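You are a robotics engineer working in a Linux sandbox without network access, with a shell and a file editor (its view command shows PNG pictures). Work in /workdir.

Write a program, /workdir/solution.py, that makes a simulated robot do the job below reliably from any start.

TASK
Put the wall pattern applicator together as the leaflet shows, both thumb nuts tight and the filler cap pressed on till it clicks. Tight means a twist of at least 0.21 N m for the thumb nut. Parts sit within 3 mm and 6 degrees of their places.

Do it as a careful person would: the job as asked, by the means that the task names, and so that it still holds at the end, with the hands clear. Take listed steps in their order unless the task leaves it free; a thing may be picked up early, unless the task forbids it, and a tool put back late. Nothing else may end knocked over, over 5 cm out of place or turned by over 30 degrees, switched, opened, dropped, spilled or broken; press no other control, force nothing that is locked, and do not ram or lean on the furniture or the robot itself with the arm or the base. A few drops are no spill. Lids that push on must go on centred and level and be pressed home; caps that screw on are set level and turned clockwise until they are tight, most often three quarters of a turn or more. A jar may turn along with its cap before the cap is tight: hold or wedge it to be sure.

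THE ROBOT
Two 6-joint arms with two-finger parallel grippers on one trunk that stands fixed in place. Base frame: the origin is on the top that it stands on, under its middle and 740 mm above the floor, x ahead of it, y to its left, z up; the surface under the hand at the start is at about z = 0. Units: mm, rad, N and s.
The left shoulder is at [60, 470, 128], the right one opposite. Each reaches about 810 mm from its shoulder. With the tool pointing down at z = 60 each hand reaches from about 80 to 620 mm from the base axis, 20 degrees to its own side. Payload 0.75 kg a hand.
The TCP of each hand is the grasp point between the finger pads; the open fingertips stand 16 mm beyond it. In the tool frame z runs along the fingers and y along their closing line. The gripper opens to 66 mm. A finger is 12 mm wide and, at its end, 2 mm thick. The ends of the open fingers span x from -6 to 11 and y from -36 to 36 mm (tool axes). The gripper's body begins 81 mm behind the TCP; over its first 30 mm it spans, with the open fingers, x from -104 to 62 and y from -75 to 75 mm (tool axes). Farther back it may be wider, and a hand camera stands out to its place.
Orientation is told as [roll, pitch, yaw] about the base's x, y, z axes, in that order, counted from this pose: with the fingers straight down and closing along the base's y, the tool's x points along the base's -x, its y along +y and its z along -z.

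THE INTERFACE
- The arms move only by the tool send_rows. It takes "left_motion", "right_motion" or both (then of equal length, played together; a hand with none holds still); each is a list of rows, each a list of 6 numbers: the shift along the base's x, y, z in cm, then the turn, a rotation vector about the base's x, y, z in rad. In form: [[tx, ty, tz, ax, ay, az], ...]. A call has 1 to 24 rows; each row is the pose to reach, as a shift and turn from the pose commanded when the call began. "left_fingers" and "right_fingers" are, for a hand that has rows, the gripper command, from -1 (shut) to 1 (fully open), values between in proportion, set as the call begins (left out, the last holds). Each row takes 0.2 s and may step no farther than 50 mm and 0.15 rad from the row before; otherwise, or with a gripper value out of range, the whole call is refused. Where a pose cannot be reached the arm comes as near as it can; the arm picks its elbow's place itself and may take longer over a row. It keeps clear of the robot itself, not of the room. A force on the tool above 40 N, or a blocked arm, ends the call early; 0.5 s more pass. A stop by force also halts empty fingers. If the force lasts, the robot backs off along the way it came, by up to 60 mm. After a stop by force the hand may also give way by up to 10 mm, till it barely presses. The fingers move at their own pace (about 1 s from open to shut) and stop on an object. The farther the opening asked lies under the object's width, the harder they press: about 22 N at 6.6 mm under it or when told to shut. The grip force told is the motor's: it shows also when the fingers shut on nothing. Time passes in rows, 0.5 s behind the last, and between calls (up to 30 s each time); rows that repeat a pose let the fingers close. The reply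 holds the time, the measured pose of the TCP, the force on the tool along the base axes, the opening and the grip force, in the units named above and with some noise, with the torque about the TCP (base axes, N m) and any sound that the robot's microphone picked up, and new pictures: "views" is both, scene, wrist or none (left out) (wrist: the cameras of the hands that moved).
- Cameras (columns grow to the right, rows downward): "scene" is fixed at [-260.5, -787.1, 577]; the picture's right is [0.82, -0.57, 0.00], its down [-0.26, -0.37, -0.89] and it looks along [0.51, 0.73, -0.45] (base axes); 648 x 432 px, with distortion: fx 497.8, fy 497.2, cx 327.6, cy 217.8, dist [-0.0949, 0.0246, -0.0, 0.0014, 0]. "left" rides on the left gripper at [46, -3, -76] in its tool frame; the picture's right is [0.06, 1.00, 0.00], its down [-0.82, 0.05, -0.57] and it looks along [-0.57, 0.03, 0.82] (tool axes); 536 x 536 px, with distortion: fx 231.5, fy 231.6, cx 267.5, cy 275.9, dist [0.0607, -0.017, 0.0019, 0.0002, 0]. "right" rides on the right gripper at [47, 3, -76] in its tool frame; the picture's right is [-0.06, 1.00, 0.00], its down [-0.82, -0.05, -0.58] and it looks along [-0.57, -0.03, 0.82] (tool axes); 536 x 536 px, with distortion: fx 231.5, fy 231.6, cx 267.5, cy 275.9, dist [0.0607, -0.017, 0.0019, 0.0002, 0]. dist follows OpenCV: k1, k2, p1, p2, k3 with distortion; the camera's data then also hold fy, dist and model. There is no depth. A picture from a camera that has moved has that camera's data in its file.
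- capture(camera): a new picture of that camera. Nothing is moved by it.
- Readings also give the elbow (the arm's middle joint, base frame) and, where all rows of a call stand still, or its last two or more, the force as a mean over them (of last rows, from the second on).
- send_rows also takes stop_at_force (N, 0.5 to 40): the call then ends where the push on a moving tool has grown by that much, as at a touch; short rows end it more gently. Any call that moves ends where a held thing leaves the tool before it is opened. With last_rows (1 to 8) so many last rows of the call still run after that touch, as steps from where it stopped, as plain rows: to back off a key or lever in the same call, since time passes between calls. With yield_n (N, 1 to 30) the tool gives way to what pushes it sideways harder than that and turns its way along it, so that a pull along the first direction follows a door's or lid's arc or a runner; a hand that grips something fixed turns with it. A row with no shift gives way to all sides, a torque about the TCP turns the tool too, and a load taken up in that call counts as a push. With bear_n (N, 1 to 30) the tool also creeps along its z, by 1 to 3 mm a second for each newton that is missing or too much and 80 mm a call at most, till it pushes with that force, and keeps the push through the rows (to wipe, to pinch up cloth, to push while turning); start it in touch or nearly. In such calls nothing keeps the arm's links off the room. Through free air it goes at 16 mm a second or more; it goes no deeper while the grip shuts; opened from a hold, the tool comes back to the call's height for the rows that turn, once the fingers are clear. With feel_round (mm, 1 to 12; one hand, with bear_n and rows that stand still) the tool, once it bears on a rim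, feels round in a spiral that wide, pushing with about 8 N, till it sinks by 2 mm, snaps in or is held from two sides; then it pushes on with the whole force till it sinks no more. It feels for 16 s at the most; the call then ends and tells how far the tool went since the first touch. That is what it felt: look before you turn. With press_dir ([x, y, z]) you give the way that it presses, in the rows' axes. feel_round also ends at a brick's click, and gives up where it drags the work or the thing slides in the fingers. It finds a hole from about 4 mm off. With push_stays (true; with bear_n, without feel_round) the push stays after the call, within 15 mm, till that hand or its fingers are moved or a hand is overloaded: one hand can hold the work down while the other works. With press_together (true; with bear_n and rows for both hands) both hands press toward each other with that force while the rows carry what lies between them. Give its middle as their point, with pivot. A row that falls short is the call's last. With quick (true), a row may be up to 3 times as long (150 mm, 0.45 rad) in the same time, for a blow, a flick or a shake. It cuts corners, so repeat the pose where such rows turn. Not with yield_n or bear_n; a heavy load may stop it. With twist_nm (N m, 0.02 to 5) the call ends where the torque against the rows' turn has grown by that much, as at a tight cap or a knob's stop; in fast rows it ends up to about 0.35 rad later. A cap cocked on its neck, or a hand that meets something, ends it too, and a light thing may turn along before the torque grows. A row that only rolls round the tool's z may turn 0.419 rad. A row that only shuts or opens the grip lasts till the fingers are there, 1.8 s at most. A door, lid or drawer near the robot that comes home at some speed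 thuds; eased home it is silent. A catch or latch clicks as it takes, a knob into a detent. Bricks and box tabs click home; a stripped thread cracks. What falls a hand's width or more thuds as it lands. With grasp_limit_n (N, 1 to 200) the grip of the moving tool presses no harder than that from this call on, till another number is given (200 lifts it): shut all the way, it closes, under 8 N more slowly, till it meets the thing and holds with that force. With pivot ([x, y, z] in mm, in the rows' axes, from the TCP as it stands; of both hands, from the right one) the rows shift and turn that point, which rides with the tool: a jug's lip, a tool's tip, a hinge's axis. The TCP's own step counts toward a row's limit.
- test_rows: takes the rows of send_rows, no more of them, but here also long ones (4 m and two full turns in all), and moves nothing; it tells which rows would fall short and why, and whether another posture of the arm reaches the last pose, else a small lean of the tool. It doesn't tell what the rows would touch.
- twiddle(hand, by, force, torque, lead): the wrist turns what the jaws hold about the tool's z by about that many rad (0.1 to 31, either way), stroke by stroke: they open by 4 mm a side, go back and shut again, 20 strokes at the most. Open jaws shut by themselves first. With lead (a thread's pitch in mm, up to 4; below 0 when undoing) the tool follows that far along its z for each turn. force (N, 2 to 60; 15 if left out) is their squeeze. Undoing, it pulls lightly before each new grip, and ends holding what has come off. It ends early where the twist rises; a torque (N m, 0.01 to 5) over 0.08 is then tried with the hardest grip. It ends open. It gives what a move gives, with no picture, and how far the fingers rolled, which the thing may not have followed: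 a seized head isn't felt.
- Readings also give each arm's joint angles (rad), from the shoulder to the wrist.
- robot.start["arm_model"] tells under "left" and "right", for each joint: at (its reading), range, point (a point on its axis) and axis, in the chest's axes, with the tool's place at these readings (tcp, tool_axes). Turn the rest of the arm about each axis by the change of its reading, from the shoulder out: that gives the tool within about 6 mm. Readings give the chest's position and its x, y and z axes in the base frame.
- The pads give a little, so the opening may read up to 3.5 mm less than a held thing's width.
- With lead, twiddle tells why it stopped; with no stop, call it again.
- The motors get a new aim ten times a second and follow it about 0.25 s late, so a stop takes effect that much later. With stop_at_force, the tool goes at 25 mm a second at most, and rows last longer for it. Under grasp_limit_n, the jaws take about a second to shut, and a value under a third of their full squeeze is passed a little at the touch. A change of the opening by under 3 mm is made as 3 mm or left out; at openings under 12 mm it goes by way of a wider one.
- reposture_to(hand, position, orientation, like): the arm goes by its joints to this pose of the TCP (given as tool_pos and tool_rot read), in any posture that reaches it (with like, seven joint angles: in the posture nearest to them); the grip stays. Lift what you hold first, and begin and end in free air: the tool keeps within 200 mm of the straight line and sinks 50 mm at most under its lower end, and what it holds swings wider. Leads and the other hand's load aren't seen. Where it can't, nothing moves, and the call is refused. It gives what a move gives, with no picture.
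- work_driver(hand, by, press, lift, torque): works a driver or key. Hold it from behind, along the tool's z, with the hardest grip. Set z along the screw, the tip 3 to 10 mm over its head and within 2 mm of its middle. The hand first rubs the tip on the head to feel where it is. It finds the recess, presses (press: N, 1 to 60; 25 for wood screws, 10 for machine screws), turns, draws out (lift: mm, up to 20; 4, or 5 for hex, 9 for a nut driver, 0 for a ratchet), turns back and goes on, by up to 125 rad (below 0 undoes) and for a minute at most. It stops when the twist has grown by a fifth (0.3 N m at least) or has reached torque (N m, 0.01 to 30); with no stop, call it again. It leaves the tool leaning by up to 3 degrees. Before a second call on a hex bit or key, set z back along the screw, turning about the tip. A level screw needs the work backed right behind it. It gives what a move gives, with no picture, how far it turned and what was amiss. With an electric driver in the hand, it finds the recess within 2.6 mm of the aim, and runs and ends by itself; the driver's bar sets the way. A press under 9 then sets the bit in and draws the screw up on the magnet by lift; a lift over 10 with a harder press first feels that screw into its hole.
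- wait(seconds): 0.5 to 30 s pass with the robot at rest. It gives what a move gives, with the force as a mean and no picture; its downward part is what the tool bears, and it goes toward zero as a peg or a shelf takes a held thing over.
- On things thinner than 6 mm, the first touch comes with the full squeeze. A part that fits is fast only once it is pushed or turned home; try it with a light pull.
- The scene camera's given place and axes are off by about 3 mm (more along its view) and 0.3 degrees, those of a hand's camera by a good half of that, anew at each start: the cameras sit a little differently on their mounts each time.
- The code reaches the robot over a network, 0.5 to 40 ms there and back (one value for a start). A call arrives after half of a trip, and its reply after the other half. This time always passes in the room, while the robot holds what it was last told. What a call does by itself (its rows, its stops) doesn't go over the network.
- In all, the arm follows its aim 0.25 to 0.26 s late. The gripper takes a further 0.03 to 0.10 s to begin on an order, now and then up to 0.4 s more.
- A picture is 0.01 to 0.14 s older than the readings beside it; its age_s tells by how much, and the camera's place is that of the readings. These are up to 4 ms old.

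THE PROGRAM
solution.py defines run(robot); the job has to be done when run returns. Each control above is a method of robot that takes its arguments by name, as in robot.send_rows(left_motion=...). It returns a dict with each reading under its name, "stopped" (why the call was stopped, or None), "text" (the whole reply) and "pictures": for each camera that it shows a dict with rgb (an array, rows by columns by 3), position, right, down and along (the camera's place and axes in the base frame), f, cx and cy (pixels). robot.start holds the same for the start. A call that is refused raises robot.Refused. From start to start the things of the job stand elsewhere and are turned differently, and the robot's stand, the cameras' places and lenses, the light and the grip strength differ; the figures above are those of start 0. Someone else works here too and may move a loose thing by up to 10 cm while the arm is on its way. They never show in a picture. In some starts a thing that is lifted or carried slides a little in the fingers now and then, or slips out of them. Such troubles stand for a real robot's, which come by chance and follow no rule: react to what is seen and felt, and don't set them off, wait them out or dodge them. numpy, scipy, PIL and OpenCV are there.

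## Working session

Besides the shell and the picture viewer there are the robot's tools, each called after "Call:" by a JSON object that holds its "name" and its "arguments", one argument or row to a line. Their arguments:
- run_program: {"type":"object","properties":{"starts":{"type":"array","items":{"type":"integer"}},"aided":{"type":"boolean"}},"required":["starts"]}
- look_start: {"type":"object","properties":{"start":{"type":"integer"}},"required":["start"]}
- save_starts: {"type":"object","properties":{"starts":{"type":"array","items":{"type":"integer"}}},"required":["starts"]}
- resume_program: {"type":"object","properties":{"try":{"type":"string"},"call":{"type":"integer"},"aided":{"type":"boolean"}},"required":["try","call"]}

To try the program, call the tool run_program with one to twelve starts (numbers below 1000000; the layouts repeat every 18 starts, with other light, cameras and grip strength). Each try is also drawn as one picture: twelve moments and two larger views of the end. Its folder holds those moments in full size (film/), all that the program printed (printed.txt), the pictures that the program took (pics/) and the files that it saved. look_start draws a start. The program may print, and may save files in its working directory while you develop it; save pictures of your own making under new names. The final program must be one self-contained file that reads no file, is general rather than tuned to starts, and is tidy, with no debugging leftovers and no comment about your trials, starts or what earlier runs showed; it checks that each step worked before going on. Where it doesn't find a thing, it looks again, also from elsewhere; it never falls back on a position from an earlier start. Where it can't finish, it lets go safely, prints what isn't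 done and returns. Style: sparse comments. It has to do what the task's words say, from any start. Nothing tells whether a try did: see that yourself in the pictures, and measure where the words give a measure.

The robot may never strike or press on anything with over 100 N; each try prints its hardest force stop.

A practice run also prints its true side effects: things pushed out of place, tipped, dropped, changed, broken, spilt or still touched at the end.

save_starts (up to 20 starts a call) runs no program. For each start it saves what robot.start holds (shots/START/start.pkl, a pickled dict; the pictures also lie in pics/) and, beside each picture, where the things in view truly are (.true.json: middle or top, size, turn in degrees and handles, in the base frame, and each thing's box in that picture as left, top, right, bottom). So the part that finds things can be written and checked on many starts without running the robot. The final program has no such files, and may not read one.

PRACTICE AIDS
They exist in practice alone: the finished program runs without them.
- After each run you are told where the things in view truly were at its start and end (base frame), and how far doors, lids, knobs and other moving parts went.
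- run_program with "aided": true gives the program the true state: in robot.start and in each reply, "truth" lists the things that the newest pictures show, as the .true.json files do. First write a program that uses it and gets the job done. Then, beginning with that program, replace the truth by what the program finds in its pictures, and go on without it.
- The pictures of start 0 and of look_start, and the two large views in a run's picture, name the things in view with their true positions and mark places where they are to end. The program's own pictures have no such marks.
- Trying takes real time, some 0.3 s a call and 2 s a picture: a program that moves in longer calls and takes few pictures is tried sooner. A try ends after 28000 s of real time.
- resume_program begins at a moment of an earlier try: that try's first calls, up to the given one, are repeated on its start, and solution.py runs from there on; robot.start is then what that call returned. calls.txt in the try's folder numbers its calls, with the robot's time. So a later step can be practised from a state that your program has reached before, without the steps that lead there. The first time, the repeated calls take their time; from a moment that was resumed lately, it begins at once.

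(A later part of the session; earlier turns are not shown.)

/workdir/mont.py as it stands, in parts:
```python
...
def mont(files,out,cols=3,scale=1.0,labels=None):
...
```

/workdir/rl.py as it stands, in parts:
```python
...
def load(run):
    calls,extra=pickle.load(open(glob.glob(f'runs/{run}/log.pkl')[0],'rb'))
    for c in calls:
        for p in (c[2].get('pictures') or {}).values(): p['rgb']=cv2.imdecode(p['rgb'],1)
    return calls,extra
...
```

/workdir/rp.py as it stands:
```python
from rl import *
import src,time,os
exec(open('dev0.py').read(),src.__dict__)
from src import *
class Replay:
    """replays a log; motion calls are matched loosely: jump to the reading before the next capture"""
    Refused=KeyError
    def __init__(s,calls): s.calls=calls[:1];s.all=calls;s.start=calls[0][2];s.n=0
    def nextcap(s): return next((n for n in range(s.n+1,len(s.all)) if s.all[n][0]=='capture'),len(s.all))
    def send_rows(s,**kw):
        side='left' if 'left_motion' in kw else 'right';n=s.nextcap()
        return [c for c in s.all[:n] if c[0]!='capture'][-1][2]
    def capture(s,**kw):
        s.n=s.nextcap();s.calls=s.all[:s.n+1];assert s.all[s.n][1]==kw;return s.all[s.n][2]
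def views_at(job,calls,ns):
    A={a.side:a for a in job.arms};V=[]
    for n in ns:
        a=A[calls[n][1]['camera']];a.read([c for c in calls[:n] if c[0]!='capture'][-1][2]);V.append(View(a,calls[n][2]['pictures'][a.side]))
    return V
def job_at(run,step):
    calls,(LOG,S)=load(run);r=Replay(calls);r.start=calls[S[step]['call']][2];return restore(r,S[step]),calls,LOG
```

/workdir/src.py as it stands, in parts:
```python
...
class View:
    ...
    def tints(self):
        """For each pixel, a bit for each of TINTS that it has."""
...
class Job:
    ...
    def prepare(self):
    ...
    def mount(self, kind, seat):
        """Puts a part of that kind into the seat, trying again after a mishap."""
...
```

```bash
cd /workdir && cat p/7_job2.py p/8_run.py
```

```text
    # ---- handling

    def sight(self, arm, part, tool):
        """Measures the part from two places on the way down to it."""
        sides = ((50, 30), (50, -30), (50, 0)) if part.kind.long else ((0, 60), (0, -60), (50, 0), (-50, 0))
        aside = [shift(z=65) @ tool @ shift(x, y, -back) for back in (15, 60) for x, y in (*sides, (0, 0))]
        above = [shift(z=z) @ tool @ shift(z=-back) for z, back in ((35, 0), (30, 15), (50, 0), (50, 30))]
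        self.goal, views = (arm, tool), []

        def masked(M):
            points = apply(inv(M) @ part.pose, part.shape.cloud)
            return hidden(finger_solids(66), arm.mount[:3, 3], points, 2).mean() > 0.3

        for poses, least in (aside, 15), (above, 6):
            poses = [M for M in poses if arm.reaches(M) and room(M, 66, self.things()) > least]
            for M in sorted(poses, key=masked)[:3]:
                with suppress(Trouble):
                    self.travel(arm, M, opening=66)
                    views.append(arm.look())
                    break
        if not views:
            self.doubt(part)
            raise Trouble("there is no room for the hand")
        blinds = self.blinds(part)
        found = measure(part, views, blinds)
        fits = [fit(part.shape, found.pose, [view], [0.7] * 3 + [0.01] * 3, (3, 2, 1.5), blinds) for view in views]
        scores = [found.score for found in fits]
        trace_log("pick", part, views[-1], found, log(inv(part.pose) @ found.pose))
        trace_log("last", np.array(scores), fits[-1].pose[:3, 3] - found.pose[:3, 3], found.pose[:3, 3], truth_near(apply(found.pose, part.shape.middle)))
        if min(scores) < 0.4 or np.mean(scores) < (0.5 if part.kind is NUT else 0.55):
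            self.doubt(part)
            raise Trouble("it is not where it was")
        twins = [turn(a * DEG * Z) for a in range(360)] if part.kind.twins is ROUND else part.kind.twins
        part.pose = min((fits[-1].pose @ twin for twin in twins), key=lambda M: apart(M, part.pose)[1])

    def doubt(self, part):
        part.known = False
        self.letdowns.append((part.kind, part.pose))

    def descend(self, arm, tool, above, opening, firmly):
        """Brings the open fingers down to the pose from so far above; returns how far the pads stay short of it."""
        way = way_out(tool)

        def lag():
            return (apply(arm.tool(), PADS) - apply(tool, PADS)) @ way

        arm.line(shift(*(above + 5) * way) @ tool, 10)
        if arm.width > opening + 3:
            arm.grip(opening)
        miss = arm.align(shift(*above * way) @ tool, PADS, 0.8)
        arm.slide(-(above + miss @ way - 2) * way)
        for _ in range(7):
            if lag() > (-4 if firmly else 1.2) and not arm.meets(way):
                arm.slide(-(2.5 if firmly else min(lag(), 2.5)) * way)
        trace_log("down", lag(), arm.force @ way, arm.width)
        return lag()

    def pick(self, arm, part, hold, offered=False):
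        tool, things, table = part.pose @ hold.pose, self.things(part), table_under(part, part.pose)
        self.goal, way = (arm, tool), way_out(tool)
        openings = [44] if offered else [min(66, hold.width + more) for more in (16, 12, 8)]
        opening = max(openings, key=lambda width: min(4, room(tool, width, things, table)) + width / 20)
        above = min(24, (apply(part.pose, part.shape.cloud) @ way).max() - apply(tool, TIPS) @ way) + 3
        arm.grip(opening)
        self.travel(arm, shift(*max(28, above + 14) * way) @ tool)
        slop = 20 * max(0, 1.2 - arm.q[2]) * arm.reaches(shift(*50 * way) @ tool)  # a stretched arm rests less exactly
        start = 22 if offered else above + slop if slop or opening < hold.width + 16 else 12
        edgewise = hold.width > 40 and part.kind is WIPER  # the thin blade is caught only with the tips on the table
        if self.descend(arm, tool, start, opening, edgewise) > 4 and not edgewise:
            # a finger may have landed on something beside the part
            if offered or self.descend(arm, tool, above + slop, hold.width + 6, False) > 4:
                raise Trouble("the fingers do not get down to it")
        if edgewise or arm.meets(way):
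            arm.relax()
        arm.grip(0)
        trace_log("gripped", arm.width, 0.0, log(inv(tool) @ arm.tool()), arm.force)
        if not hold.width - 4 < arm.width < hold.width + 2:
            arm.grip(opening)
            self.doubt(part)
            raise Trouble("the grip missed")
        slip = log(shift(*-PADS) @ inv(arm.tool()) @ tool @ shift(*PADS)) * [1, 0, not edgewise, 0, 1, 0]
        arm.load, arm.hold, arm.origin = part, hold, part.pose
        arm.held = shift(*PADS) @ exp(slip) @ shift(*-PADS) @ inv(hold.pose)

    def see_load(self, arm, view):
        """Measures how the part sits in the fingers, where it may have slid; returns how well it is recognised."""
        part, across, up = arm.load, view.tool[:3, 1], way_out(view.tool)
        pads = shift(*apply(view.tool, (2, 0, 11)))
        pads[:3, :3] = np.c_[np.cross(across, up), across, up]
        options = dict(blinds=moved(FRAME.solids, self.frame), axes=pads)
        guess = view.tool @ arm.held
        found = fit(part.shape, guess, [view], [0.4, 0.2, 0.4, 0.006, 0.015, 0.006], (3, 2, 1.5), **options)
        stages = [(1, [-2.5, 0, 2.5], 0.07, 0.02) if part.kind is NUT else (0.8, [-2.5, 0, 2.5], 0.07, 0.105)]
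        if part.kind.long:
            stages = [(0.9, [0], 0.04, 0.095), (0.65, range(-55, 56, 5), 0.08, 0.2)]
        for enough, aside, swing, margin in stages:
            if found.score < enough:
                slides = [pads @ shift(x, 0, z) @ turn(k * swing * Y) @ inv(pads) @ guess
                          for x in aside for z in (2, 0, -2.5, -5) for k in (-1, 0, 1)]
                doubt = [0.3 * len(aside), 0.2, 1.5, 0.006, 0.04, 0.006]
                other = best_fit(part.shape, slides, [view], doubt, **options)
                trace_log("slide?", part, view, other, log(inv(pads) @ other.pose @ inv(guess) @ pads))
                if other.score > found.score + margin and other.count > 0.8 * found.count:
                    found = other
        trace_log("load", part, view, found, log(inv(pads) @ found.pose @ inv(guess) @ pads))
        arm.held, part.pose = inv(view.tool) @ found.pose, found.pose
        return found.score

    def see_frame(self, view):
        found = fit(FRAME, self.frame, [view], [1.5, 1.5, 1.5, 0.004, 0.004, 0.004], blinds=self.blinds(FRAME),
                    axes=placed(np.eye(4), view.tool[:3, 3]))
        trace_log("frame", None, view, found, log(inv(view.tool) @ found.pose @ inv(self.frame) @ view.tool))
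        return found.pose

    def release(self, arm, gap):
        arm.load = None
        for _ in range(2):
            with suppress(Trouble):
                arm.grip(max(arm.width, arm.hold.width + gap))
                return arm.withdraw(30)

    def let_down(self, arm, ground):
        """Lowers the load until something bears it, at that level or below, and lets go."""
        part = arm.load
        for _ in range(160):
            before = part.pose[2, 3]
            arm.slide(-2.5 * Z)
            bottom = apply(part.pose, part.shape.cloud)[:, 2].min()
            if bottom < -7 or before - part.pose[2, 3] < 1.2 and (bottom < ground or arm.force[2] > 14):
                trace_log("put", bottom, arm.force)
                arm.relax()
                return self.release(arm, 12)
        raise Trouble("nothing bears it")

    def put_down(self, arm, pose):
        part = arm.load
        self.goal = arm, pose @ inv(arm.held)
        self.travel(arm, shift(z=20) @ pose @ inv(arm.held))
        self.see_load(arm, arm.look())
        arm.line(shift(z=8) @ pose @ inv(arm.held), 10)
        self.let_down(arm, apply(pose, part.shape.cloud)[:, 2].min() + 4)
        part.pose = placed(pose, (*part.pose[:2, 3], pose[2, 3]))

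    def hand_over(self, giver, pose, taker, hold):
        part = giver.load
        self.goal = giver, pose @ inv(giver.held)
        self.travel(giver, pose @ inv(giver.held))
        self.see_load(giver, giver.look())
        tool = part.pose @ hold.pose
        self.goal = taker, tool
        self.travel(taker, tool @ shift(30, 0, -90), opening=66)
        views = [taker.look()]
        taker.line(tool @ shift(z=-35))
        views.append(taker.look())
        guesses = [part.pose @ shift(x, y, z) for x, y, z in itertools.product((-4, 0, 4), (-4, 0, 4), (-2, 2))]
        found = best_fit(part.shape, guesses, views, [4, 4, 2, 0.03, 0.1, 0.03], axes=part.pose @ shift(z=30),
                         blinds=moved(finger_solids(giver.width), giver.tool()))
        trace_log("offered", part, views[-1], found, log(inv(part.pose) @ found.pose))
        trace_log("true", part.middle, truth_near(part.middle))
        if found.score > 0.5:
            part.pose = found.pose
        self.pick(taker, part, hold, offered=True)
        giver.load = taker.origin = None
        giver.grip(66)
        giver.withdraw(60, -giver.tool()[:3, 2])
        taker.withdraw(30)

    def fetch(self, part, seat):
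        """Takes the part in a grip that suits its seat; returns the arm and the seat as turned for that grip."""
        puts = self.moves(part.kind.grips, [self.frame @ seat @ twin for twin in part.kind.twins])
        sighted, relays, daring = [], 0, self.daring
        for _ in range(16):
            if not part.known:
                self.seek(part)
            for self.daring in range(daring, 5, 2):
                move, put = self.plan(part, puts, relays)
                if move:
                    break
            if move is None and sighted:
                self.doubt(part)
                raise Trouble("there is no way to hold it")
            arm, tool = (move.arm, part.pose @ move.hold.pose) if move else self.overlook(part)
            trace_log("plan", part.kind.name, move is put, arm.side, tool[2, :3], *([move.cost, move.end[:3, 3], move.end[2, :3]] if move else []))
            gaps = [apart(M, tool) if other is arm else (np.inf, 0) for other, M in sighted]
            if not gaps or gaps[-1][0] > 25 or gaps[-1][1] > 0.6:
                before = part.pose
                self.sight(arm, part, tool)
                sighted.append((arm, tool))
                # what is measured depends a little on the posture, so a move that comes up again is kept
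                again = len(gaps) > 2 or any(distance < 50 and angle < 0.2 for distance, angle in gaps[:-1])
                if not (move and again and apart(before, part.pose)[1] < 0.25):
                    continue
            self.pick(arm, part, move.hold)
            arm.withdraw(25)
            if put is None:
                self.put_down(arm, move.end)
                sighted, relays = [], relays + 1
                continue
            if put is not move:
                self.hand_over(arm, move.end, put.arm, put.hold)
            return put.arm, inv(self.frame) @ put.end
        raise Trouble("there is no way to bring it")

    # ---- putting parts in

    def line_up(self, arm, seat):
        """Brings the load above its seat and returns that seat as seen from there."""
        height = arm.load.kind.entry
        self.goal = arm, self.frame @ seat @ inv(arm.held)
        self.travel(arm, shift(z=height + 14) @ self.frame @ seat @ inv(arm.held))
        view = arm.look()
        if self.see_load(arm, view) < 0.5 - 0.1 * self.daring or apart(inv(arm.held), arm.hold.pose)[0] > 15:
            raise Trouble("it does not sit right in the fingers")
        frame = self.see_frame(view)
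        if arm.load.kind is WIPER:
            self.witness(arm, frame)
        arm.line(shift(z=height + 7) @ frame @ seat @ inv(arm.held), 10)
        return frame @ seat

    def witness(self, arm, frame):
        """Has the other hand measure the load against the frame from the side, where its ends show."""
        other, part = self.arms[arm is self.arms[0]], arm.load
        s, hand = SIDE[other.side], [(OTHER_HAND, arm.tool())]
        for distance, tilt, lean, spin in SIDE_VIEWS:
            q = viewpoint(other, part.middle - 50 * s * Y, distance, tilt, -s * lean, -s * spin)
            if q is None or room(other.tool(q), 66, self.things() + hand) < 30:
                continue
            self.travel(other, other.tool(q), opening=66)
            view, blinds = other.look(), moved(finger_solids(arm.width), arm.tool())
            seen = fit(FRAME, search(FRAME, [frame], [view], 10, 1)[0], [view], [4, 4, 3, 0.006, 0.006, 0.006],
                       blinds=blinds + self.blinds(FRAME))
            guess = seen.pose @ inv(frame) @ part.pose
            guesses = [guess @ shift(0, y, z) for y in range(-18, 19, 3) for z in (-2, 2)]
            found = best_fit(part.shape, guesses, [view], [0.3, 3, 2, 0.03, 0.005, 0.003],
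                             blinds=blinds + self.blinds(part), axes=guess @ shift(z=39))
            trace_log("side", None, view, seen, log(inv(frame) @ seen.pose))
            trace_log("witness", part, view, found, log(inv(guess) @ found.pose))
            if min(seen.score, found.score) > 0.45:
                arm.held = arm.held @ inv(guess) @ found.pose
                break
        self.park(other)

    def insert(self, arm, seat):
        """Gets the load started in its seat and returns where that seat is."""
        part, entry = arm.load, arm.load.kind.entry

        def entered():
            trace_log("entered", log(inv(goal) @ part.pose) * [1, 1, 1, 57, 57, 57], arm.force)
            off = (inv(goal) @ part.pose)[:3, 3]
            return arm.clicked or off[2] < entry - (2 if part.kind is NUT else 2.8) and norm(off[:2]) < 7

        arm.clicked = False
        step = 3.5 if part.kind in ROLLERS else 1.3
        for k, offset in enumerate([(0, 0), (0, 0), (0, step), (0, -step), (1.3, 0), (-1.3, 0)]):
            if k % 4 == 0 or part.kind is NUT:
                goal = self.line_up(arm, seat)
            miss = arm.align(goal @ shift(*offset, entry + 2.5) @ inv(arm.held), arm.held[:3, 3],
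                             angle=min(0.02, 0.5 / part.shape.radius))
            trace_log("aligned", miss, log(inv(goal) @ part.pose)[3:] / DEG)
            arm.slide(-(7.5 + miss[2]) * Z)
            if entered():
                return goal
            arm.lower(3)
            if entered():
                return goal
            if part.kind in (WIPER, BAR) or part.kind in (BLOCK, CAP) and k in (1, 5):
                arm.send([arm.command] * 2, bear_n=6, feel_round=4, press_dir=[0, 0, -1])
                trace_log("felt", log(inv(goal) @ part.pose) * [1, 1, 1, 57, 57, 57], arm.force, say(arm))
                if entered():
                    return goal
            arm.line(shift(z=entry + 7) @ goal @ inv(arm.held), 10)
        raise Trouble("it does not go in")

    def rub(self, arm, goal, sway):
        """Moves the load to and fro along its length, so that an end that rests on the frame drops in."""
        start = shift(z=-2) @ goal @ inv(arm.held)
        path = [arm.solve(shift(*k * sway / 3 * goal[:3, 1]) @ start, 0.07)
                for k in (0, 1, 2, 3, 3, 1, -1, -2, -3, -3, -1, 0, 0)]
        arm.follow([arm.q if q is None else q for q in path])
        trace_log("rubbed", log(inv(goal) @ arm.load.pose) * [1, 1, 1, 57, 57, 57], arm.force)

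    def sink(self, arm, goal):
        part = arm.load

        def height():
            return part.pose[2, 3] - goal[2, 3] - part.kind.loose

        arm.lower(height())
        trace_log("sunk", log(inv(goal) @ part.pose) * [1, 1, 1, 57, 57, 57], arm.force)
        if part.kind in (*ROLLERS, WIPER):
            self.rub(arm, goal, 5 if part.kind is WIPER else 3)
        for _ in range(2):
            if height() > 1.5:
                arm.lower(3)
                trace_log("more", log(inv(goal) @ part.pose) * [1, 1, 1, 57, 57, 57], arm.force)
        if height() > 2.5 and part.kind in ROLLERS:
            self.rub(arm, goal, 7)
        arm.relax()

    def screw_down(self, arm, seat, goal):
        """Runs the nut down its stud stroke by stroke until it meets the bar, then tightens it."""
        nut, turned, stops = arm.load, 0, 0
        arm.lower(5)
        arm.load, nut.pose = None, goal
        while turned < 56 and stops < 3:
            start, met = arm.q[5], False
            try:
                arm.roll(2.7 - SIDE[arm.side] * start, 0.4 if turned < 27 else 0.23, twist_nm=0.12)
            except Trouble:
                met = True
            turned, stops = turned + max(1, abs(arm.q[5] - start)), stops + met
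            nut.fast = turned > 6
            trace_log("stroke", turned, apply(inv(goal) @ arm.tool(), TIPS), arm.width, met, arm.stopped)
            if met or turned < 6:
                arm.relax()
            for torque in (0.3, 0.3, 0.28, 0.25) if met else ():
                self.regrip(arm, nut, seat, goal, -1.0, 0)
                tight = arm.tighten(torque)
                trace_log("tight", torque, say(arm), apply(inv(goal) @ arm.tool(), TIPS), truth_near(nut.middle))
                if tight:
                    return
            self.regrip(arm, nut, seat, goal, -2.7, 2)
        nut.fast = stops > 0
        raise Trouble("the nut does not get tight" if nut.fast else "the nut does not take the thread")

    def regrip(self, arm, nut, seat, goal, wrist, within):
        """Lets go of the nut, winds the wrist back to that angle and grips it again, upright and centred."""
        width, centre = arm.hold.width, goal[:3, 3] + 24 * Z
        for _ in range(3):
            with suppress(Trouble):
                if arm.width < width + 8:
                    arm.grip(width + 12)
                astray = norm(arm.tool()[:3, 3] - centre) > 5
                if astray:
                    arm.withdraw(25)
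                arm.roll(wrist - SIDE[arm.side] * arm.q[5], 0.4, opening=width + 12)
                upright = placed(turn(np.cross(arm.tool()[:3, 2], -Z)) @ arm.tool(), centre)
                for z in (20, 4) if astray else ():
                    arm.line(shift(z=z) @ upright, 10)
                if astray or norm((apply(arm.tool(), TIPS) - centre)[:2]) > within:
                    arm.align(upright, PADS, 0.7)
                arm.grip(0)
                if arm.width > width - 4:
                    return
            self.release(arm, 12)
            self.locate(arm, nut, seat)
        raise Trouble("the fingers do not get hold of the nut")

    def press_home(self, arm, cap, seat):
        """Presses on the middle of the cap with the shut fingertips until it clicks."""
        for _ in range(4):
            if arm.clicked:
                break
            self.locate(arm, cap, seat)
            top = apply(cap.pose, (0, 0, 16))
            tool = min((placed(outward(heading(arm, top), tilt * DEG), top) @ shift(*-FINGER[1])
                        for tilt in (15, 25, 35, 45)), key=lambda M: strain(arm, M) or np.inf)
            self.travel(arm, shift(z=20) @ tool, opening=0)
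            with suppress(Trouble):
                arm.align(shift(z=5) @ tool, FINGER[1])
                arm.slide(-7 * Z)
                while not arm.clicked and arm.force[2] < 37 and apply(arm.tool(), FINGER[1])[2] > top[2] - 9:
                    arm.play([arm.aim() + arm.spring(FINGER[1], -4 * Z)] * 3)
                    trace_log("press", apply(arm.tool(), FINGER[1]) - top, arm.force, say(arm))
            with suppress(Trouble):
                arm.relax()
                arm.withdraw(35)
                arm.grip(66)
        cap.fast = arm.clicked
        if not cap.fast:
            raise Trouble("the cap does not click")

    def locate(self, arm, part, seat, within=12.0):
        """Looks, if need be from several sides, at a part in its seat; tells whether it is down within so many mm."""
        start, views, cloud = arm.tool(), [], part.shape.cloud
        blinds, play = self.blinds(part), 2 if part.kind is WIPER else 0.6
        berths = [shift(z=z) for z in (0, 3, 6, 9)] + misfits(part.kind)
        tip = 0.07 * Y * (part.kind is WIPER) + 0.05 * X * (part.kind in ROLLERS)
        for aside in 0, 45, -45:
            if aside:
                with suppress(Trouble):
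                    self.travel(arm, shift(z=30) @ start @ shift(30 * part.kind.long, aside), opening=66)
            views.append(arm.look())
            if not aside:
                goal = self.see_frame(views[0]) @ seat
            if not aside and part.kind is WIPER:  # seen on edge, it hardly shows whether it is level
                continue
            guesses = [goal @ M @ shift(z=8) @ turn(k * tip) @ shift(z=-8) for M in berths
                       for k in ((0, -1, 1) if tip.any() else (0,))]
            found = best_fit(part.shape, guesses, views, [0.6, play, 4, 0.03, 0.03, 0.02], blinds=blinds)
            rise = (apply(found.pose, cloud) - apply(goal, cloud))[:, 2]
            down = rise.max() < within and np.ptp(rise) < 8
            trace_log("seen", part, views[-1], found, log(inv(goal) @ found.pose))
            if found.score > 0.5 and down and rise.max() > -4:
                break
        trace_log("truth", truth_near(apply(goal, part.shape.middle)))
        part.pose = found.pose
        if found.score < 0.45:
            part.known = part.fast = False
            raise Trouble("it is not at its place")
        return down

    def seat(self, part, seat):
        arm, seat = self.fetch(part, seat)
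        goal = self.insert(arm, seat)
        if part.kind is NUT:
            self.screw_down(arm, seat, goal)
        else:
            with suppress(Trouble):
                self.sink(arm, goal)
        self.release(arm, 6)
        if part.kind is CAP:
            self.press_home(arm, part, seat)
        if not self.locate(arm, part, seat, 6 if part.kind.long else 3.5):
            raise Trouble("it is not all the way down")
        part.pose, part.seated = self.frame @ seat, True

    def mount(self, kind, seat):
        """Puts a part of that kind into the seat, trying again after a mishap."""
        point, self.snags = apply(self.frame @ seat, (0, 0, 0)), []
        for attempt in range(12):
            loose = [part for part in self.parts if part.kind is kind and not part.seated]
            part = min(loose, key=lambda part: (part.known, norm(part.middle - point) if part.known else 0))
            self.daring = min(4, max(0, attempt - 1))
            try:
                return self.seat(part, seat)
            except Trouble as trouble:
                trace_log("TROUBLE", kind.name, trouble)
                if attempt == 11 or part.fast:
                    raise
                print(f"Trying the {kind.name} again: {trouble}")
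                self.snags.append(self.goal)
                self.empty_hands()

    def empty_hands(self):
        """Backs the hands out and sets down what they hold."""
        for arm in sorted(self.arms, key=lambda arm: arm.load is not None):
            with suppress(Trouble):
                if not arm.parked:
                    arm.relax()
                    if not arm.load:
                        arm.grip(min(66, arm.width + 8))
                    if self.gap(arm, arm.tool(), self.things(arm.load)) < 15:
                        arm.withdraw(35)
            if arm.load:
                self.set_aside(arm)

    def set_aside(self, arm):
        """Sets the load down on free table, else where it came from, else right below."""
        part = arm.load
        rest = max(part.kind.rests, key=lambda M: -(M @ inv(arm.held))[2, 2] + 0.3 * M[2, 2])
        free, back = [M @ rest for M in self.places(part, rest)], [] if arm.origin is None else [arm.origin]
        for poses in (back, free) if part.kind in ROLLERS else (free, back):
            for move in self.some(part, (move for move in self.moves([arm.hold], poses) if move.arm is arm), 2):
                with suppress(Trouble):
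                    if arm.load:
                        self.put_down(arm, move.end)
        if arm.load:
            part.known = False
            with suppress(Trouble):
                self.let_down(arm, 4)
        if arm.load:
            raise Trouble("there is nowhere to set it down")


def run(robot):
    job, done = Job(robot), 0
    try:
        job.prepare()
        for kind, seat in STEPS:
            job.mount(kind, seat)
            done += 1
    except Trouble as trouble:
        print(f"Stopped: {trouble}. Not done:", ", ".join(kind.name for kind, _ in STEPS[done:]))
    if job.frame is not None:
        with suppress(Trouble):
            job.empty_hands()
        for arm in job.arms:
            with suppress(Trouble):
                job.park(arm)
```

```bash
cd /workdir && cat p/1_arm.py dev0.py dev1.py rl.py lg.py
```

```text
# ---------------------------------------------------------------- one arm

HOP = [(9, 2), (16, 6), (16, 6), (11, 3), (7, 0), (3, 0), (1, 0), (0, 0), (0, 0), (0, 0)]


def way_out(tool):
    """The most upward direction that runs along the pads; beside an arm's foot, back along the fingers."""
    if min(norm((tool[:3, 3] - shoulder(side))[:2]) for side in SIDE) < 148:
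        return -tool[:3, 2]
    way = Z - tool[2, 1] * tool[:3, 1] - 0.01 * tool[:3, 2]
    return way / norm(way)


class Arm:
    """Moves one arm by its true, calibrated tool pose, making up for the joints' friction."""

    def __init__(self, robot, side):
        self.robot, self.side, self.clicked = robot, side, False
        self.read(robot.start)
        self.command = placed(DOWN, forward(side, self.q + sag(self.q))[:3, 3])
        self.checks = 2  # how many moves have borne out the commanded pose
        self.fix = np.zeros(15)  # joint offsets, base shift, flange error
        self.sightings = []
        self.mount = inv(self.reading) @ camera_pose(robot.start["pictures"][side])
        self.load = self.hold = None  # the part in the fingers and how it was taken
        self.held = self.origin = None  # its pose in the tool's axes and where it came from
        self.parked = False

    def read(self, reply):
        side = self.side
        M = shift(*reply[side + "_tool_pos"])
        M[:3, :3] = Rotation.from_euler("xyz", reply[side + "_tool_rot"]).as_matrix()
        self.reading = M @ DOWN
        self.q = np.delete(reply[side + "_joint angles"], 2)
        finer = inverse(side, self.reading)
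        if finer is not None and np.abs(finer - self.q).max() < 0.01:
            self.q = finer
        self.width = reply[side + "_gripper_width"]
        self.force = np.array(reply[side + "_contact_force"])
        self.stopped, self.text = reply["stopped"], reply["text"]
        if heard := re.search("heard:.*(snap|click|pop)", self.text):
            self.clicked = heard[1] != "pop"

    def tool(self, q=None, fix=None):
        q = self.q if q is None else q
        fix = self.fix if fix is None else fix
        return shift(*fix[6:9]) @ forward(self.side, q + fix[:6]) @ exp(fix[9:])

    def solve(self, M, slack=0.0):
        """Joint readings that put the tool at M, or None."""
        q = inverse(self.side, shift(*-self.fix[6:9]) @ M @ inv(exp(self.fix[9:])))
        if q is None:
            return None
        q -= self.fix[:6]
        return q if (q > LOW - slack).all() and (q < HIGH + slack).all() else None

    def reaches(self, M, slack=0.0):
        q = self.solve(M, slack)
        return q is not None and sound(self.side, q)

    def aim(self):
        aim = inverse(self.side, self.command)
        return self.q + sag(self.q) if aim is None else aim

    def send(self, poses, opening=None, **options):
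        start, self.command = self.command, poses[-1]
        options[self.side + "_motion"] = [[float(v) for v in (*(M - start)[:3, 3] / 10, *log(M @ inv(start))[3:])]
                                          for M in poses]
        if opening is not None:
            options[self.side + "_fingers"] = float(np.clip(opening / 33 - 1, -1, 1))
        try:
            self.read(self.robot.send_rows(**options))
        except self.robot.Refused as refusal:
            self.command = start
            raise Trouble(str(refusal)) from None
        short = self.stopped or "out of reach" in self.text
        if short or "feel_round" in options:
            self.rebase()
        if self.load:
            self.load.pose = self.load.last = self.tool() @ self.held
            if self.width < self.hold.width - 5 or "left the tool" in str(self.stopped):
                self.load.known, self.load = False, None
                raise Trouble("it slipped out of the fingers")
        if short and "feel_round" not in options:
            raise Trouble(self.stopped or "the arm fell short")

    def rebase(self):
        """Takes note that the robot now holds the arm where it is."""
        self.command, self.checks = forward(self.side, self.q + sag(self.q)), 1

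    def play(self, aims, **options):
        """Sends the joints' aims as rows, with more rows between those that lie too far apart."""
        last, poses = self.aim(), []
        for aim in aims:
            distance, angle = apart(poses[-1] if poses else self.command, forward(self.side, aim))
            n = 1 + int(max(distance / 46, angle / 0.138))
            poses += [forward(self.side, last + (aim - last) * (k + 1) / n) for k in range(n)]
            last = aim
        for k in range(0, len(poses), 24):
            self.send(poses[k:k + 24], **options)

    def relax(self, **options):
        self.play([self.q + sag(self.q)], **options)

    def follow(self, path, **options):
        """Runs through joint vectors, one a row, each joint's aim leading it by its friction."""
        start = mark = self.q
        way, aims = np.zeros(6), []
        lead = np.clip(self.aim() - start - sag(start), -friction(start), friction(start))
        for q in path:
            moving = np.abs(q - mark) > 2e-4
            way = np.where(moving, np.sign(q - mark), way)
            mark = np.where(moving, q, mark)
            lead = np.where(moving, way * friction(q), lead)
            aims.append(q + sag(q) + lead)
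        self.play(aims, **options)
        slid = (way * (self.q - start) > 3e-4) | (np.abs(np.array(path) - start).max(0) > 0.02)
        self.checks += slid.sum() / 6
        self.command = forward(self.side, aims[-1] + slid * (self.q - path[-1]) / min(max(self.checks, 1), 6))

    def paced(self, way, step):
        """Samples way(0..1) into rows of at most step mm that ease out at the end."""
        ts = np.linspace(0, 1, 13)
        poses = [self.tool(way(t)) for t in ts]
        gaps = [apart(a, b) for a, b in zip(poses, poses[1:])]
        run = np.r_[0, np.cumsum([max(d / step, a / 0.1) + 1e-9 for d, a in gaps])]
        ease = min(0.7, run[-1] / 2)
        marks = np.linspace(0, run[-1] - ease, math.ceil(run[-1] - ease) + 1)[1:]
        return [way(t) for t in np.interp([*marks, run[-1] - 0.3 * ease, run[-1], run[-1]], run, ts)]

    def straight(self, start, goal, step=30):
        twist = log(goal @ inv(start))[3:]
        slack = np.max([np.full(6, 0.06), LOW - self.q, self.q - HIGH], 0) + 0.01

        def way(t):
            q = self.solve(placed(turn(t * twist) @ start, (1 - t) * start[:3, 3] + t * goal[:3, 3]), slack)
            if q is None:
                raise Trouble("out of reach")
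            return q
        return self.paced(way, step)

    def line(self, goal, step=30, **options):
        self.follow(self.straight(self.tool(), goal, step), **options)

    def arc(self, start, goal):
        return self.paced(lambda t: start + t * (goal - start), 36)

    def swing(self, q, **options):
        self.follow(self.arc(self.q, q), **options)

    def reposture(self, q):
        """Goes to these very joints; rows could bend a straight elbow the wrong way."""
        M = forward(self.side, q)
        angles = Rotation.from_matrix((M @ DOWN)[:3, :3]).as_euler("xyz")
        with suppress(self.robot.Refused):
            self.read(self.robot.reposture_to(hand=self.side, position=M[:3, 3].tolist(), orientation=angles.tolist(),
                                              like=np.insert(q, 2, 0).tolist()))
            self.command = M
            if self.stopped:
                self.rebase()

    def step(self, shifts, twist=(0, 0, 0), **options):
        """Rows as plain shifts of the commanded pose."""
        turned = placed(turn(twist) @ self.command, self.command[:3, 3])
        self.send([shift(*move) @ turned for move in shifts], **options)

    def slide(self, move, **options):
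        n = min(20, 1 + int(norm(move) / 2.5))
        self.step([move * min(1, (k + 1) / n) for k in range(n + 2)], **options)

    def meets(self, way=Z):
        """Whether something pushes the tool that way by more than the joints' friction."""
        return self.force @ way > 18

    def lower(self, distance):
        """Goes down in short steps and stops at a resistance."""
        n = math.ceil(distance / 3.5)
        for _ in range(n):
            if not self.meets():
                self.slide(-distance / n * Z)

    def align(self, goal, at=(0, 0, 0), within=0.5, angle=0.02, tries=6):
        """Corrects the pose by hops that always end the same way, which leaves the joints' friction the same."""
        side = turn(heading(self, goal[:3, 3]) * Z)[:3, 1]
        for k in range(tries):
            tool = self.tool()
            twist = log(goal @ inv(tool))[3:]
            miss = apply(goal, at) - apply(tool, at)
            if k and norm(miss * [1, 1, 0.3]) < within + 0.08 * k and (norm(twist) < angle or k > 3):
                break
            twist *= norm(twist) > 0.8 * angle and k in (1, 3)
            move = (0.7 if k > 1 else 1) * miss - np.cross(twist, tool[:3, :3] @ at) + 3 * (k == 0) * Z
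            self.step([move + up * Z + aside * side for up, aside in HOP], twist)
            if self.meets():
                raise Trouble("something is in the way")
        return apply(self.tool(), at) - apply(goal, at)

    def withdraw(self, distance, way=None):
        tool = self.tool()
        goal = shift(*distance * (way_out(tool) if way is None else way)) @ tool
        self.line(tool @ shift(z=-distance) if self.solve(goal, 0.07) is None else goal, 12)

    def roll(self, angle, pace, **options):
        """Turns about the tool's axis, clockwise as seen from the wrist for a positive angle."""
        n = max(1, math.ceil(abs(angle) / pace))
        self.send([self.command @ turn(angle * (k + 1) / n * Z) for k in range(n)], **options)

    def tighten(self, torque):
        """Twists what the fingers hold clockwise; tells whether it took that torque. The fingers end open."""
        self.read(self.robot.twiddle(hand=self.side, by=1.2, force=60, torque=torque, lead=1.0))
        self.rebase()
        return "rose to the torque" in self.text

    def spring(self, at, force):
        """The change of the joints' aims that makes this point of the tool push with that force."""
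        point = apply(self.tool(), at)
        return np.array([(apply(self.tool(self.q + 1e-4 * e), at) - point) @ force * 10 for e in np.eye(6)]) / STIFFNESS

    def grip(self, opening, **options):
        self.send([self.command], opening, **options)

    def look(self):
        return View(self, self.robot.capture(camera=self.side)["pictures"][self.side])


import pickle, traceback
np.set_printoptions(precision=2, suppress=True, linewidth=170)
class Tap:
    """records every call"""
    def __init__(s, robot):
        s.r = robot; s.start = robot.start; s.Refused = robot.Refused; s.calls = [('start', {}, s.strip(robot.start))]
    def strip(s, d):
        d = dict(d)
        if d.get('pictures'): d['pictures'] = {k: {**v, 'rgb': cv2.imencode('.png', v['rgb'])[1]} for k, v in d['pictures'].items()}
        return d
    def __getattr__(s, name):
        def f(**kw):
            r = getattr(s.r, name)(**kw); s.calls.append((name, kw, s.strip(r)))
            if (r.get('t') or 0) > LIMIT[0]: raise RuntimeError('dev time limit')
            return r
        return f
LIMIT = [2800]; LOG = []; TAP = [None]; TXT = []; SNAPS = {}
def trace_log(tag, *a):
    n = len(TAP[0].calls) - 1 if TAP[0] else 0
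    if len(a) > 2 and isinstance(a[1], View):
        part, v, f = a[:3]
        LOG.append((n, tag, part.kind.name if part else 'frame', v.arm.side, v.tool, v.pose, v.width, f.pose))
        a = (part.kind.name if part else '', 'score %.2f/%d' % (f.score, f.count), *[x * [1, 1, 1, 57.3, 57.3, 57.3] for x in a[3:]])
    TXT.append(' '.join([str(n), tag] + [('%.2f' % x if isinstance(x, float) else str(x)) for x in a]))
KINDS = {'bearing block': BLOCK, 'keeper bar': BAR, 'paint wiper': WIPER, 'thumb nut': NUT, 'filler cap': CAP, 'pattern roller': PATTERN, 'sponge roller': SPONGE, 'scoop roller': SCOOP}
def say(arm): return [l for l in arm.text.split('\n') if not l.startswith(('left_', 'right_', 'chest', 'left j', 'right j', 't:'))]
def truth_near(point):
    T = [c[2]['truth'] for c in TAP[0].calls if 'truth' in c[2]][-32:] if TAP[0] else []
    for some in T[::-1]:
        t = min(some, key=lambda t: norm(np.array(t['centre']) - point), default=None)
        if t and norm(np.array(t['centre']) - point) < 25: return '%s %s yaw %s tilt %s' % (t['name'], t['centre'], t['yaw'], t['tilt'])
def snapshot(job):
    return dict(frame=job.frame.tolist(), parts=[(None if p.pose is None else p.pose.tolist(), p.known, p.seated) for p in job.parts],
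                arms=[dict(fix=a.fix.tolist(), mount=a.mount.tolist(), command=a.command.tolist(), parked=a.parked) for a in job.arms],
                clutter=[c.cloud.astype(int).tolist() for c in job.clutter], decoys={k: v.astype(int).tolist() for k, v in job.decoys.items() if k != 'bare'})
def restore(robot, S):
    job = Job.__new__(Job); job.frame = np.array(S['frame']); job.arms = []; job.letdowns = []; job.snags = []; job.goal = (None, None); job.clutter = []; job.daring = 0
    job.parts = [Part(kind) for kind, _ in STEPS] + [Part(STAND)]
    for p, (M, known, seated) in zip(job.parts, S['parts']): p.pose, p.known, p.seated = None if M is None else np.array(M), known, seated; p.last = p.pose
    job.decoys = {k: np.array(v, float).reshape(-1, 2) for k, v in S.get('decoys', {t: [] for t in TINTS}).items()}
    for c in S['clutter']:
        if c: job.clutter.append(Shape(1)); job.clutter[-1].cloud = np.array(c, float)
    for side, A in zip(SIDE, S['arms']):
        a = Arm.__new__(Arm); a.robot, a.side, a.clicked, a.origin = robot, side, False, None; a.read(robot.start); a.checks = 2; a.sightings = []; a.load = a.hold = a.held = None
        a.fix, a.mount, a.command, a.parked = np.array(A['fix']), np.array(A['mount']), np.array(A['command']), A['parked']; job.arms.append(a)
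    return job
_mount = Job.mount
def mount(job, kind, seat):
    C = TAP[0].calls; n = max(k for k, c in enumerate(C) if c[0] not in ('capture', 'test_rows')); step = next(k for k, s in enumerate(STEPS) if s[1] is seat)
    SNAPS[step] = dict(snapshot(job), call=n, step=step); trace_log('STEP', step, kind.name, 't', C[n][2]['t'])
    return _mount(job, kind, seat)
Job.mount = mount
def logged(main):
    def run(robot):
        robot = TAP[0] = Tap(robot)
        try: main(robot)
        except Exception: trace_log('CRASH', traceback.format_exc())
        finally: open('log.txt', 'w').write('\n'.join(TXT) + '\n'); pickle.dump((robot.calls, (LOG, SNAPS)), open('log.pkl', 'wb'))
    return run
run = logged(run)
def main(robot):
    job = Job(robot); job.prepare()
    for kind, seat in STEPS:
        try: job.mount(kind, seat)
        except Trouble as e: print('FAILED', kind.name, e); trace_log('FAILED', kind.name, e); job.empty_hands()
    for arm in job.arms: job.park(arm)
run = logged(main)
import pickle,cv2,numpy as np,glob
from mont import mont
np.set_printoptions(precision=2,suppress=True,linewidth=190)
def load(run):
    calls,extra=pickle.load(open(glob.glob(f'runs/{run}/log.pkl')[0],'rb'))
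    for c in calls:
        for p in (c[2].get('pictures') or {}).values(): p['rgb']=cv2.imdecode(p['rgb'],1)
    return calls,extra
def pictures(calls): return [(i,c[1]['camera'],c[2]['pictures'][c[1]['camera']]) for i,c in enumerate(calls) if c[0]=='capture']
"""python3 lg.py run step [maxlines] [grep-out]"""
import sys,re
L=open(f'runs/{sys.argv[1]}/log.txt').read().split('\n');on=False;out=[]
for l in L:
    w=l.split()
    if len(w)>2 and w[1]=='STEP': on=w[2] in sys.argv[2].split(',')
    if on and not(len(sys.argv)>4 and len(w)>1 and w[1] in sys.argv[4].split(',')): out.append(re.sub(r'\[ ','[',re.sub(r' +',' ',l)).replace('; the commanded pose is now the measured one','')[:170])
print('\n'.join(out[:int(sys.argv[3]) if len(sys.argv)>3 else 60]))
```

```bash
cd /workdir && head -40 runs/042_start3017/log.txt | cut -c1-220; cat sh.py mont.py; python3 sh.py 042_start3017 4 8 12 16 23 27 31 35 2>&1 | tail -3
```

```text
71 found sponge roller 0.83 [390.86 425.85  40.  ] [0. 0. 1.] sponge roller [390.0, 425.0, 40.0] yaw -90.0 tilt 9
71 found pattern roller 0.74 [298.81 426.4   40.11] [-0. -0.  1.] pattern roller [300.0, 425.0, 40.0] yaw -90.0 tilt 9
71 found scoop roller 0.81 [209.82 427.14  40.49] [0. 0. 1.] scoop roller [210.0, 425.0, 40.0] yaw -90.0 tilt 9
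71 found wiper stand 1.00 [ 408.49 -159.76   10.04] [0.   0.01 1.  ] paint wiper [411.0, -160.0, 28.0] yaw -90.0 tilt 2
71 found wiper 0.75 [ 403.77 -157.35   28.05] [ 0.01 -0.    1.  ] paint wiper [411.0, -160.0, 28.0] yaw -90.0 tilt 2
71 found keeper bar 0.77 [ 261.68 -340.76    5.01] [-0. -0.  1.] keeper bar [266.0, -342.0, 5.0] yaw -100.0 tilt 0
71 found filler cap 0.83 [260.97 -87.74   8.01] [ 0. -0.  1.] filler cap [263.0, -87.0, 8.0] yaw -73.0 tilt 0
71 found thumb nut 0.85 [330.16 -31.01   8.  ] [ 0. -0.  1.] thumb nut [332.0, -31.0, 8.0] yaw -133.0 tilt 0
71 found thumb nut 0.80 [191.63 -72.65   7.97] [ 0. -0.  1.] thumb nut [194.0, -74.0, 8.0] yaw -141.0 tilt 0
71 found bearing block 0.73 [ 234.69 -621.56    9.99] [-1.  0.  0.] None
71 found bearing block 0.73 [ 291.25 -146.1    13.01] [-0.  0.  1.] bearing block [293.0, -146.0, 13.0] yaw 11.0 tilt 0
71 STEP 0 bearing block t 125.60
109 TROUBLE bearing block it is nowhere to be seen
147 TROUBLE bearing block it is nowhere to be seen
185 TROUBLE bearing block it is nowhere to be seen
223 found bearing block 0.59 [  95.91 -291.43   13.  ] [ 0.  0. -1.] bearing block [101.0, -294.0, 13.0] yaw -92.0 tilt 0
223 plan bearing block True right [-0.  0. -1.]
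228 pick bearing block score 0.54/252 [ 1.11  2.4  -4.33  0.2  -0.13 -1.17]
228 last [0.48 0.59] [-0.03 -0.09  0.13] [  96.97 -293.78   30.35] bearing block [101.0, -294.0, 13.0] yaw -92.0 tilt 0
228 TROUBLE bearing block it is not where it was
277 found bearing block 0.50 [478.74 397.96  58.  ] [ 0.  0. -1.] None
277 plan bearing block False left [ 0.73 -0.   -0.68] 4.90 [ 328.74 -113.5     7.  ] [ 0. -1.  0.]
282 pick bearing block score 0.60/254 [ 11.13   9.58  48.23 -16.96 -33.72  -9.99]
282 last [0.55 0.73] [-0.02  0.03 -0.04] [492.6  402.87  22.78] None
282 TROUBLE bearing block there is no way to hold it
334 found bearing block 0.52 [139.95 593.3   10.  ] [-1. -0.  0.] None
334 plan bearing block False left [ 0.5  -0.   -0.87] 3.51 [116.15 142.22   3.42] [-0.34 -0.    0.94]
338 pick bearing block score 0.27/246 [   5.46    8.82    3.78 -135.77   -4.79   23.25]
338 last [0.17 0.44] [ 0.  0. -0.] [130.79 584.43   4.53] None
338 TROUBLE bearing block it is not where it was
392 found bearing block 0.54 [479.05 385.73  55.  ] [-1. -0.  0.] None
392 plan bearing block False left [ 0.34 -0.   -0.94] 4.07 [116.15 142.22   3.42] [-0.34 -0.    0.94]
396 pick bearing block score 0.78/254 [ 7.75 -9.3  15.65 -7.5  -0.02 -0.16]
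396 last [0.78 0.81] [0.05 0.18 0.01] [488.73 385.22  47.27] None
396 TROUBLE bearing block there is no way to hold it
450 found bearing block 0.52 [138.42 602.43  13.  ] [-0. -0.  1.] None
450 plan bearing block True left [-0.  0. -1.] 0.07 [316.22 237.9   44.  ] [0. 0. 1.]
455 pick bearing block score 0.20/227 [ -8.    24.79  22.84 131.82  -6.76 -68.11]
455 last [0.23 0.18] [ 0.07 -0.17  0.06] [114.02 593.27  22.8 ] None
455 TROUBLE bearing block it is not where it was
"""show logged fits: python3 sh.py run n1 n2 ... [-c cols] [-r radius]"""
from rl import *
import src,sys
from src import *
KN={k.name:k.shape for k in vars(src).values() if isinstance(k,Kind)};KN['frame']=FRAME
class FA: pass
def mkview(calls,LOG,n):
    p=list(calls[n][2]['pictures'].values())[0];es=[e for e in LOG if e[0]==n]
    a=FA();a.q=np.zeros(6);a.width=es[0][6] if es else 66;T=es[0][4] if es else np.eye(4);a.tool=lambda q:T;a.mount=inv(T)@es[0][5] if es else np.eye(4)
    return View(a,p),es
def show(run,ns,r=130,cols=3,sz=600,gam=.7,plain=False,centre=None):
    calls,(LOG,_)=load(run);ims=[]
    for n in ns:
        while calls[n][0]!='capture': n-=1
        v,es=mkview(calls,LOG,n);c=np.array([268,215.]);pts=[]
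        for e in es:
            p=trace(v,KN[e[2]],e[7],())[1];pts.append(p)
            if e[2]!='frame' and len(p): c=(p.min(0)+p.max(0))/2
        if centre is not None: c=np.array(centre,float)
        sc=sz/(2*r);A=np.array([[sc,0,sz/2-c[0]*sc],[0,sc,sz/2-c[1]*sc]])
        im=cv2.warpAffine((255*(v.rgb[:,:,::-1]/255)**gam).astype('u1'),A,(sz,sz),flags=cv2.INTER_CUBIC)
        for p,col in zip(pts,[(0,0,255),(255,0,255),(255,255,0)]*5):
            for q in (p*sc+A[:,2]) if not plain else []: cv2.circle(im,tuple(np.round(q*16).astype(int)),18,col,-1,cv2.LINE_AA,4)
        ims.append(im)
    mont(ims,'v/a.png',cols,labels=[str(n) for n in ns])
if __name__=='__main__':
    import argparse;P=argparse.ArgumentParser();P.add_argument('run');P.add_argument('n',type=int,nargs='+');P.add_argument('-r',type=int,default=130);P.add_argument('-c',type=int,default=3);P.add_argument('-s',type=int,default=500);P.add_argument('-p',action='store_true')
    a=P.parse_args();show(a.run,a.n,a.r,a.c,a.s,plain=a.p)
import sys,cv2,numpy as np
def mont(files,out,cols=3,scale=1.0,labels=None):
    ims=[cv2.imread(f) if isinstance(f,str) else f for f in files]
    h=max(i.shape[0] for i in ims); w=max(i.shape[1] for i in ims)
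    rows=(len(ims)+cols-1)//cols
    M=np.zeros((rows*h,cols*w,3),np.uint8)
    for k,i in enumerate(ims):
        i=i.copy()
        lab=labels[k] if labels else (files[k][-28:] if isinstance(files[k],str) else str(k))
        cv2.putText(i,lab,(3,14),0,0.45,(0,255,255),1)
        M[(k//cols)*h:(k//cols)*h+i.shape[0],(k%cols)*w:(k%cols)*w+i.shape[1]]=i
    if scale!=1: M=cv2.resize(M,None,fx=scale,fy=scale,interpolation=cv2.INTER_AREA if scale<1 else cv2.INTER_CUBIC)
    cv2.imwrite(out,M)
if __name__=='__main__':
    mont(sys.argv[4:],sys.argv[1],int(sys.argv[2]),float(sys.argv[3]))
```

```bash
cd /workdir && cat > x1.py <<'E'
from rp import *
import sys
calls,(LOG,S)=load('042_start3017')
r=Replay(calls);src.TAP[0]=r
job=Job(r)
_ts=Job.take_stock
def ts(job,ov):
    job.ov=ov;_ts(job,ov)
Job.take_stock=ts
job.prepare()
print('\n'.join(TXT if 'TXT' in globals() else src.TXT))
for a in job.arms: print(a.side,a.mount[:3,3],a.fix*np.r_[[57.3]*6,[1]*6,[57.3]*3],len(a.sightings))
V=job.ov.views
ims=[]
for v in V[9:15]:
    ims.append(v.rgb[:,:,::-1].copy())
for v in V[9:15]:
    t=np.unpackbits(v.tints,axis=-1) if v.tints.ndim==3 else None
    im=np.zeros_like(v.rgb)
    for k,col in enumerate([(90,90,90),(255,255,255),(0,0,255),(0,128,255),(60,120,170),(0,255,255),(0,255,0),(255,0,0)]): im[t[...,k]>0]=col
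    ims.append(im)
mont(ims,'v/a.png',6,0.55)
for c in calls[:72]:
    for t in c[2].get('truth',[]):
        pass
T={}
for c in calls[:72]:
    for t in c[2].get('truth',[]): T[(t['name'],tuple(t['centre']))]=t
for k,t in sorted(T.items()): print(k,t['yaw'],t['tilt'])
E
python3 x1.py 2>&1 | tail -60
```

```text
69 found sponge roller 0.83 [390.86 425.85  40.  ] [0. 0. 1.] sponge roller [390.0, 425.0, 40.0] yaw -90.0 tilt 9
69 found pattern roller 0.74 [298.81 426.4   40.11] [-0. -0.  1.] pattern roller [300.0, 425.0, 40.0] yaw -90.0 tilt 9
69 found scoop roller 0.81 [209.82 427.14  40.49] [0. 0. 1.] scoop roller [210.0, 425.0, 40.0] yaw -90.0 tilt 9
69 found wiper stand 1.00 [ 408.49 -159.76   10.04] [0.   0.01 1.  ] paint wiper [411.0, -160.0, 28.0] yaw -90.0 tilt 2
69 found wiper 0.75 [ 403.77 -157.35   28.05] [ 0.01 -0.    1.  ] paint wiper [411.0, -160.0, 28.0] yaw -90.0 tilt 2
69 found keeper bar 0.77 [ 261.68 -340.76    5.01] [-0. -0.  1.] keeper bar [266.0, -342.0, 5.0] yaw -100.0 tilt 0
69 found filler cap 0.83 [260.97 -87.74   8.01] [ 0. -0.  1.] filler cap [263.0, -87.0, 8.0] yaw -73.0 tilt 0
69 found thumb nut 0.85 [330.16 -31.01   8.  ] [ 0. -0.  1.] thumb nut [332.0, -31.0, 8.0] yaw -133.0 tilt 0
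69 found thumb nut 0.80 [191.63 -72.65   7.97] [ 0. -0.  1.] thumb nut [194.0, -74.0, 8.0] yaw -141.0 tilt 0
69 found bearing block 0.73 [ 234.69 -621.56    9.99] [-1.  0.  0.] None
69 found bearing block 0.73 [ 291.25 -146.1    13.01] [-0.  0.  1.] bearing block [293.0, -146.0, 13.0] yaw 11.0 tilt 0
left [ 47.25  -3.17 -76.58] [ 1.51  0.41  0.05 -4.36 -0.13  3.52 -0.16 -1.8   1.42  0.16 -0.09 -0.19 -0.   -0.16 -0.01] 11
right [ 43.78   2.09 -72.25] [ 0.16  0.07 -0.14 -1.07  1.37 -2.62  0.16  1.8   2.12  0.25 -0.01 -1.   -0.11 -0.12 -0.01] 11
('applicator frame', (337.0, 130.0, 48.0)) -90.0 0
('applicator leaflet', (574.0, 370.0, 133.0)) -90.0 0
('arm cover', (415.0, -550.0, 7.0)) -90.0 0
('arm cover', (415.0, -490.0, 7.0)) -90.0 0
('bearing block', (66.0, -117.0, 13.0)) 105.0 0
('bearing block', (71.0, -238.0, 13.0)) -75.0 0
('bearing block', (101.0, -294.0, 13.0)) -92.0 0
('bearing block', (293.0, -146.0, 13.0)) 11.0 0
('bearing block', (477.0, -84.0, 13.0)) -16.0 0
('bearing block', (567.0, -101.0, 13.0)) -112.0 0
('concealed hinge', (233.0, -537.0, 26.0)) -90.0 0
('concealed hinge', (233.0, -443.0, 26.0)) -90.0 0
('filler cap', (263.0, -87.0, 8.0)) -73.0 0
('hinge damper', (350.0, -550.0, 11.0)) -90.0 0
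('hinge damper', (350.0, -490.0, 11.0)) -90.0 0
('keeper bar', (266.0, -342.0, 5.0)) -100.0 0
('keeper bar', (290.0, -230.0, 11.0)) -53.0 6
('paint wiper', (411.0, -160.0, 28.0)) -90.0 2
('pattern roller', (300.0, 425.0, 40.0)) -90.0 9
('scoop roller', (210.0, 425.0, 40.0)) -90.0 9
('sponge roller', (390.0, 425.0, 40.0)) -90.0 9
('thumb nut', (194.0, -74.0, 8.0)) -141.0 0
('thumb nut', (332.0, -31.0, 8.0)) -133.0 0
```

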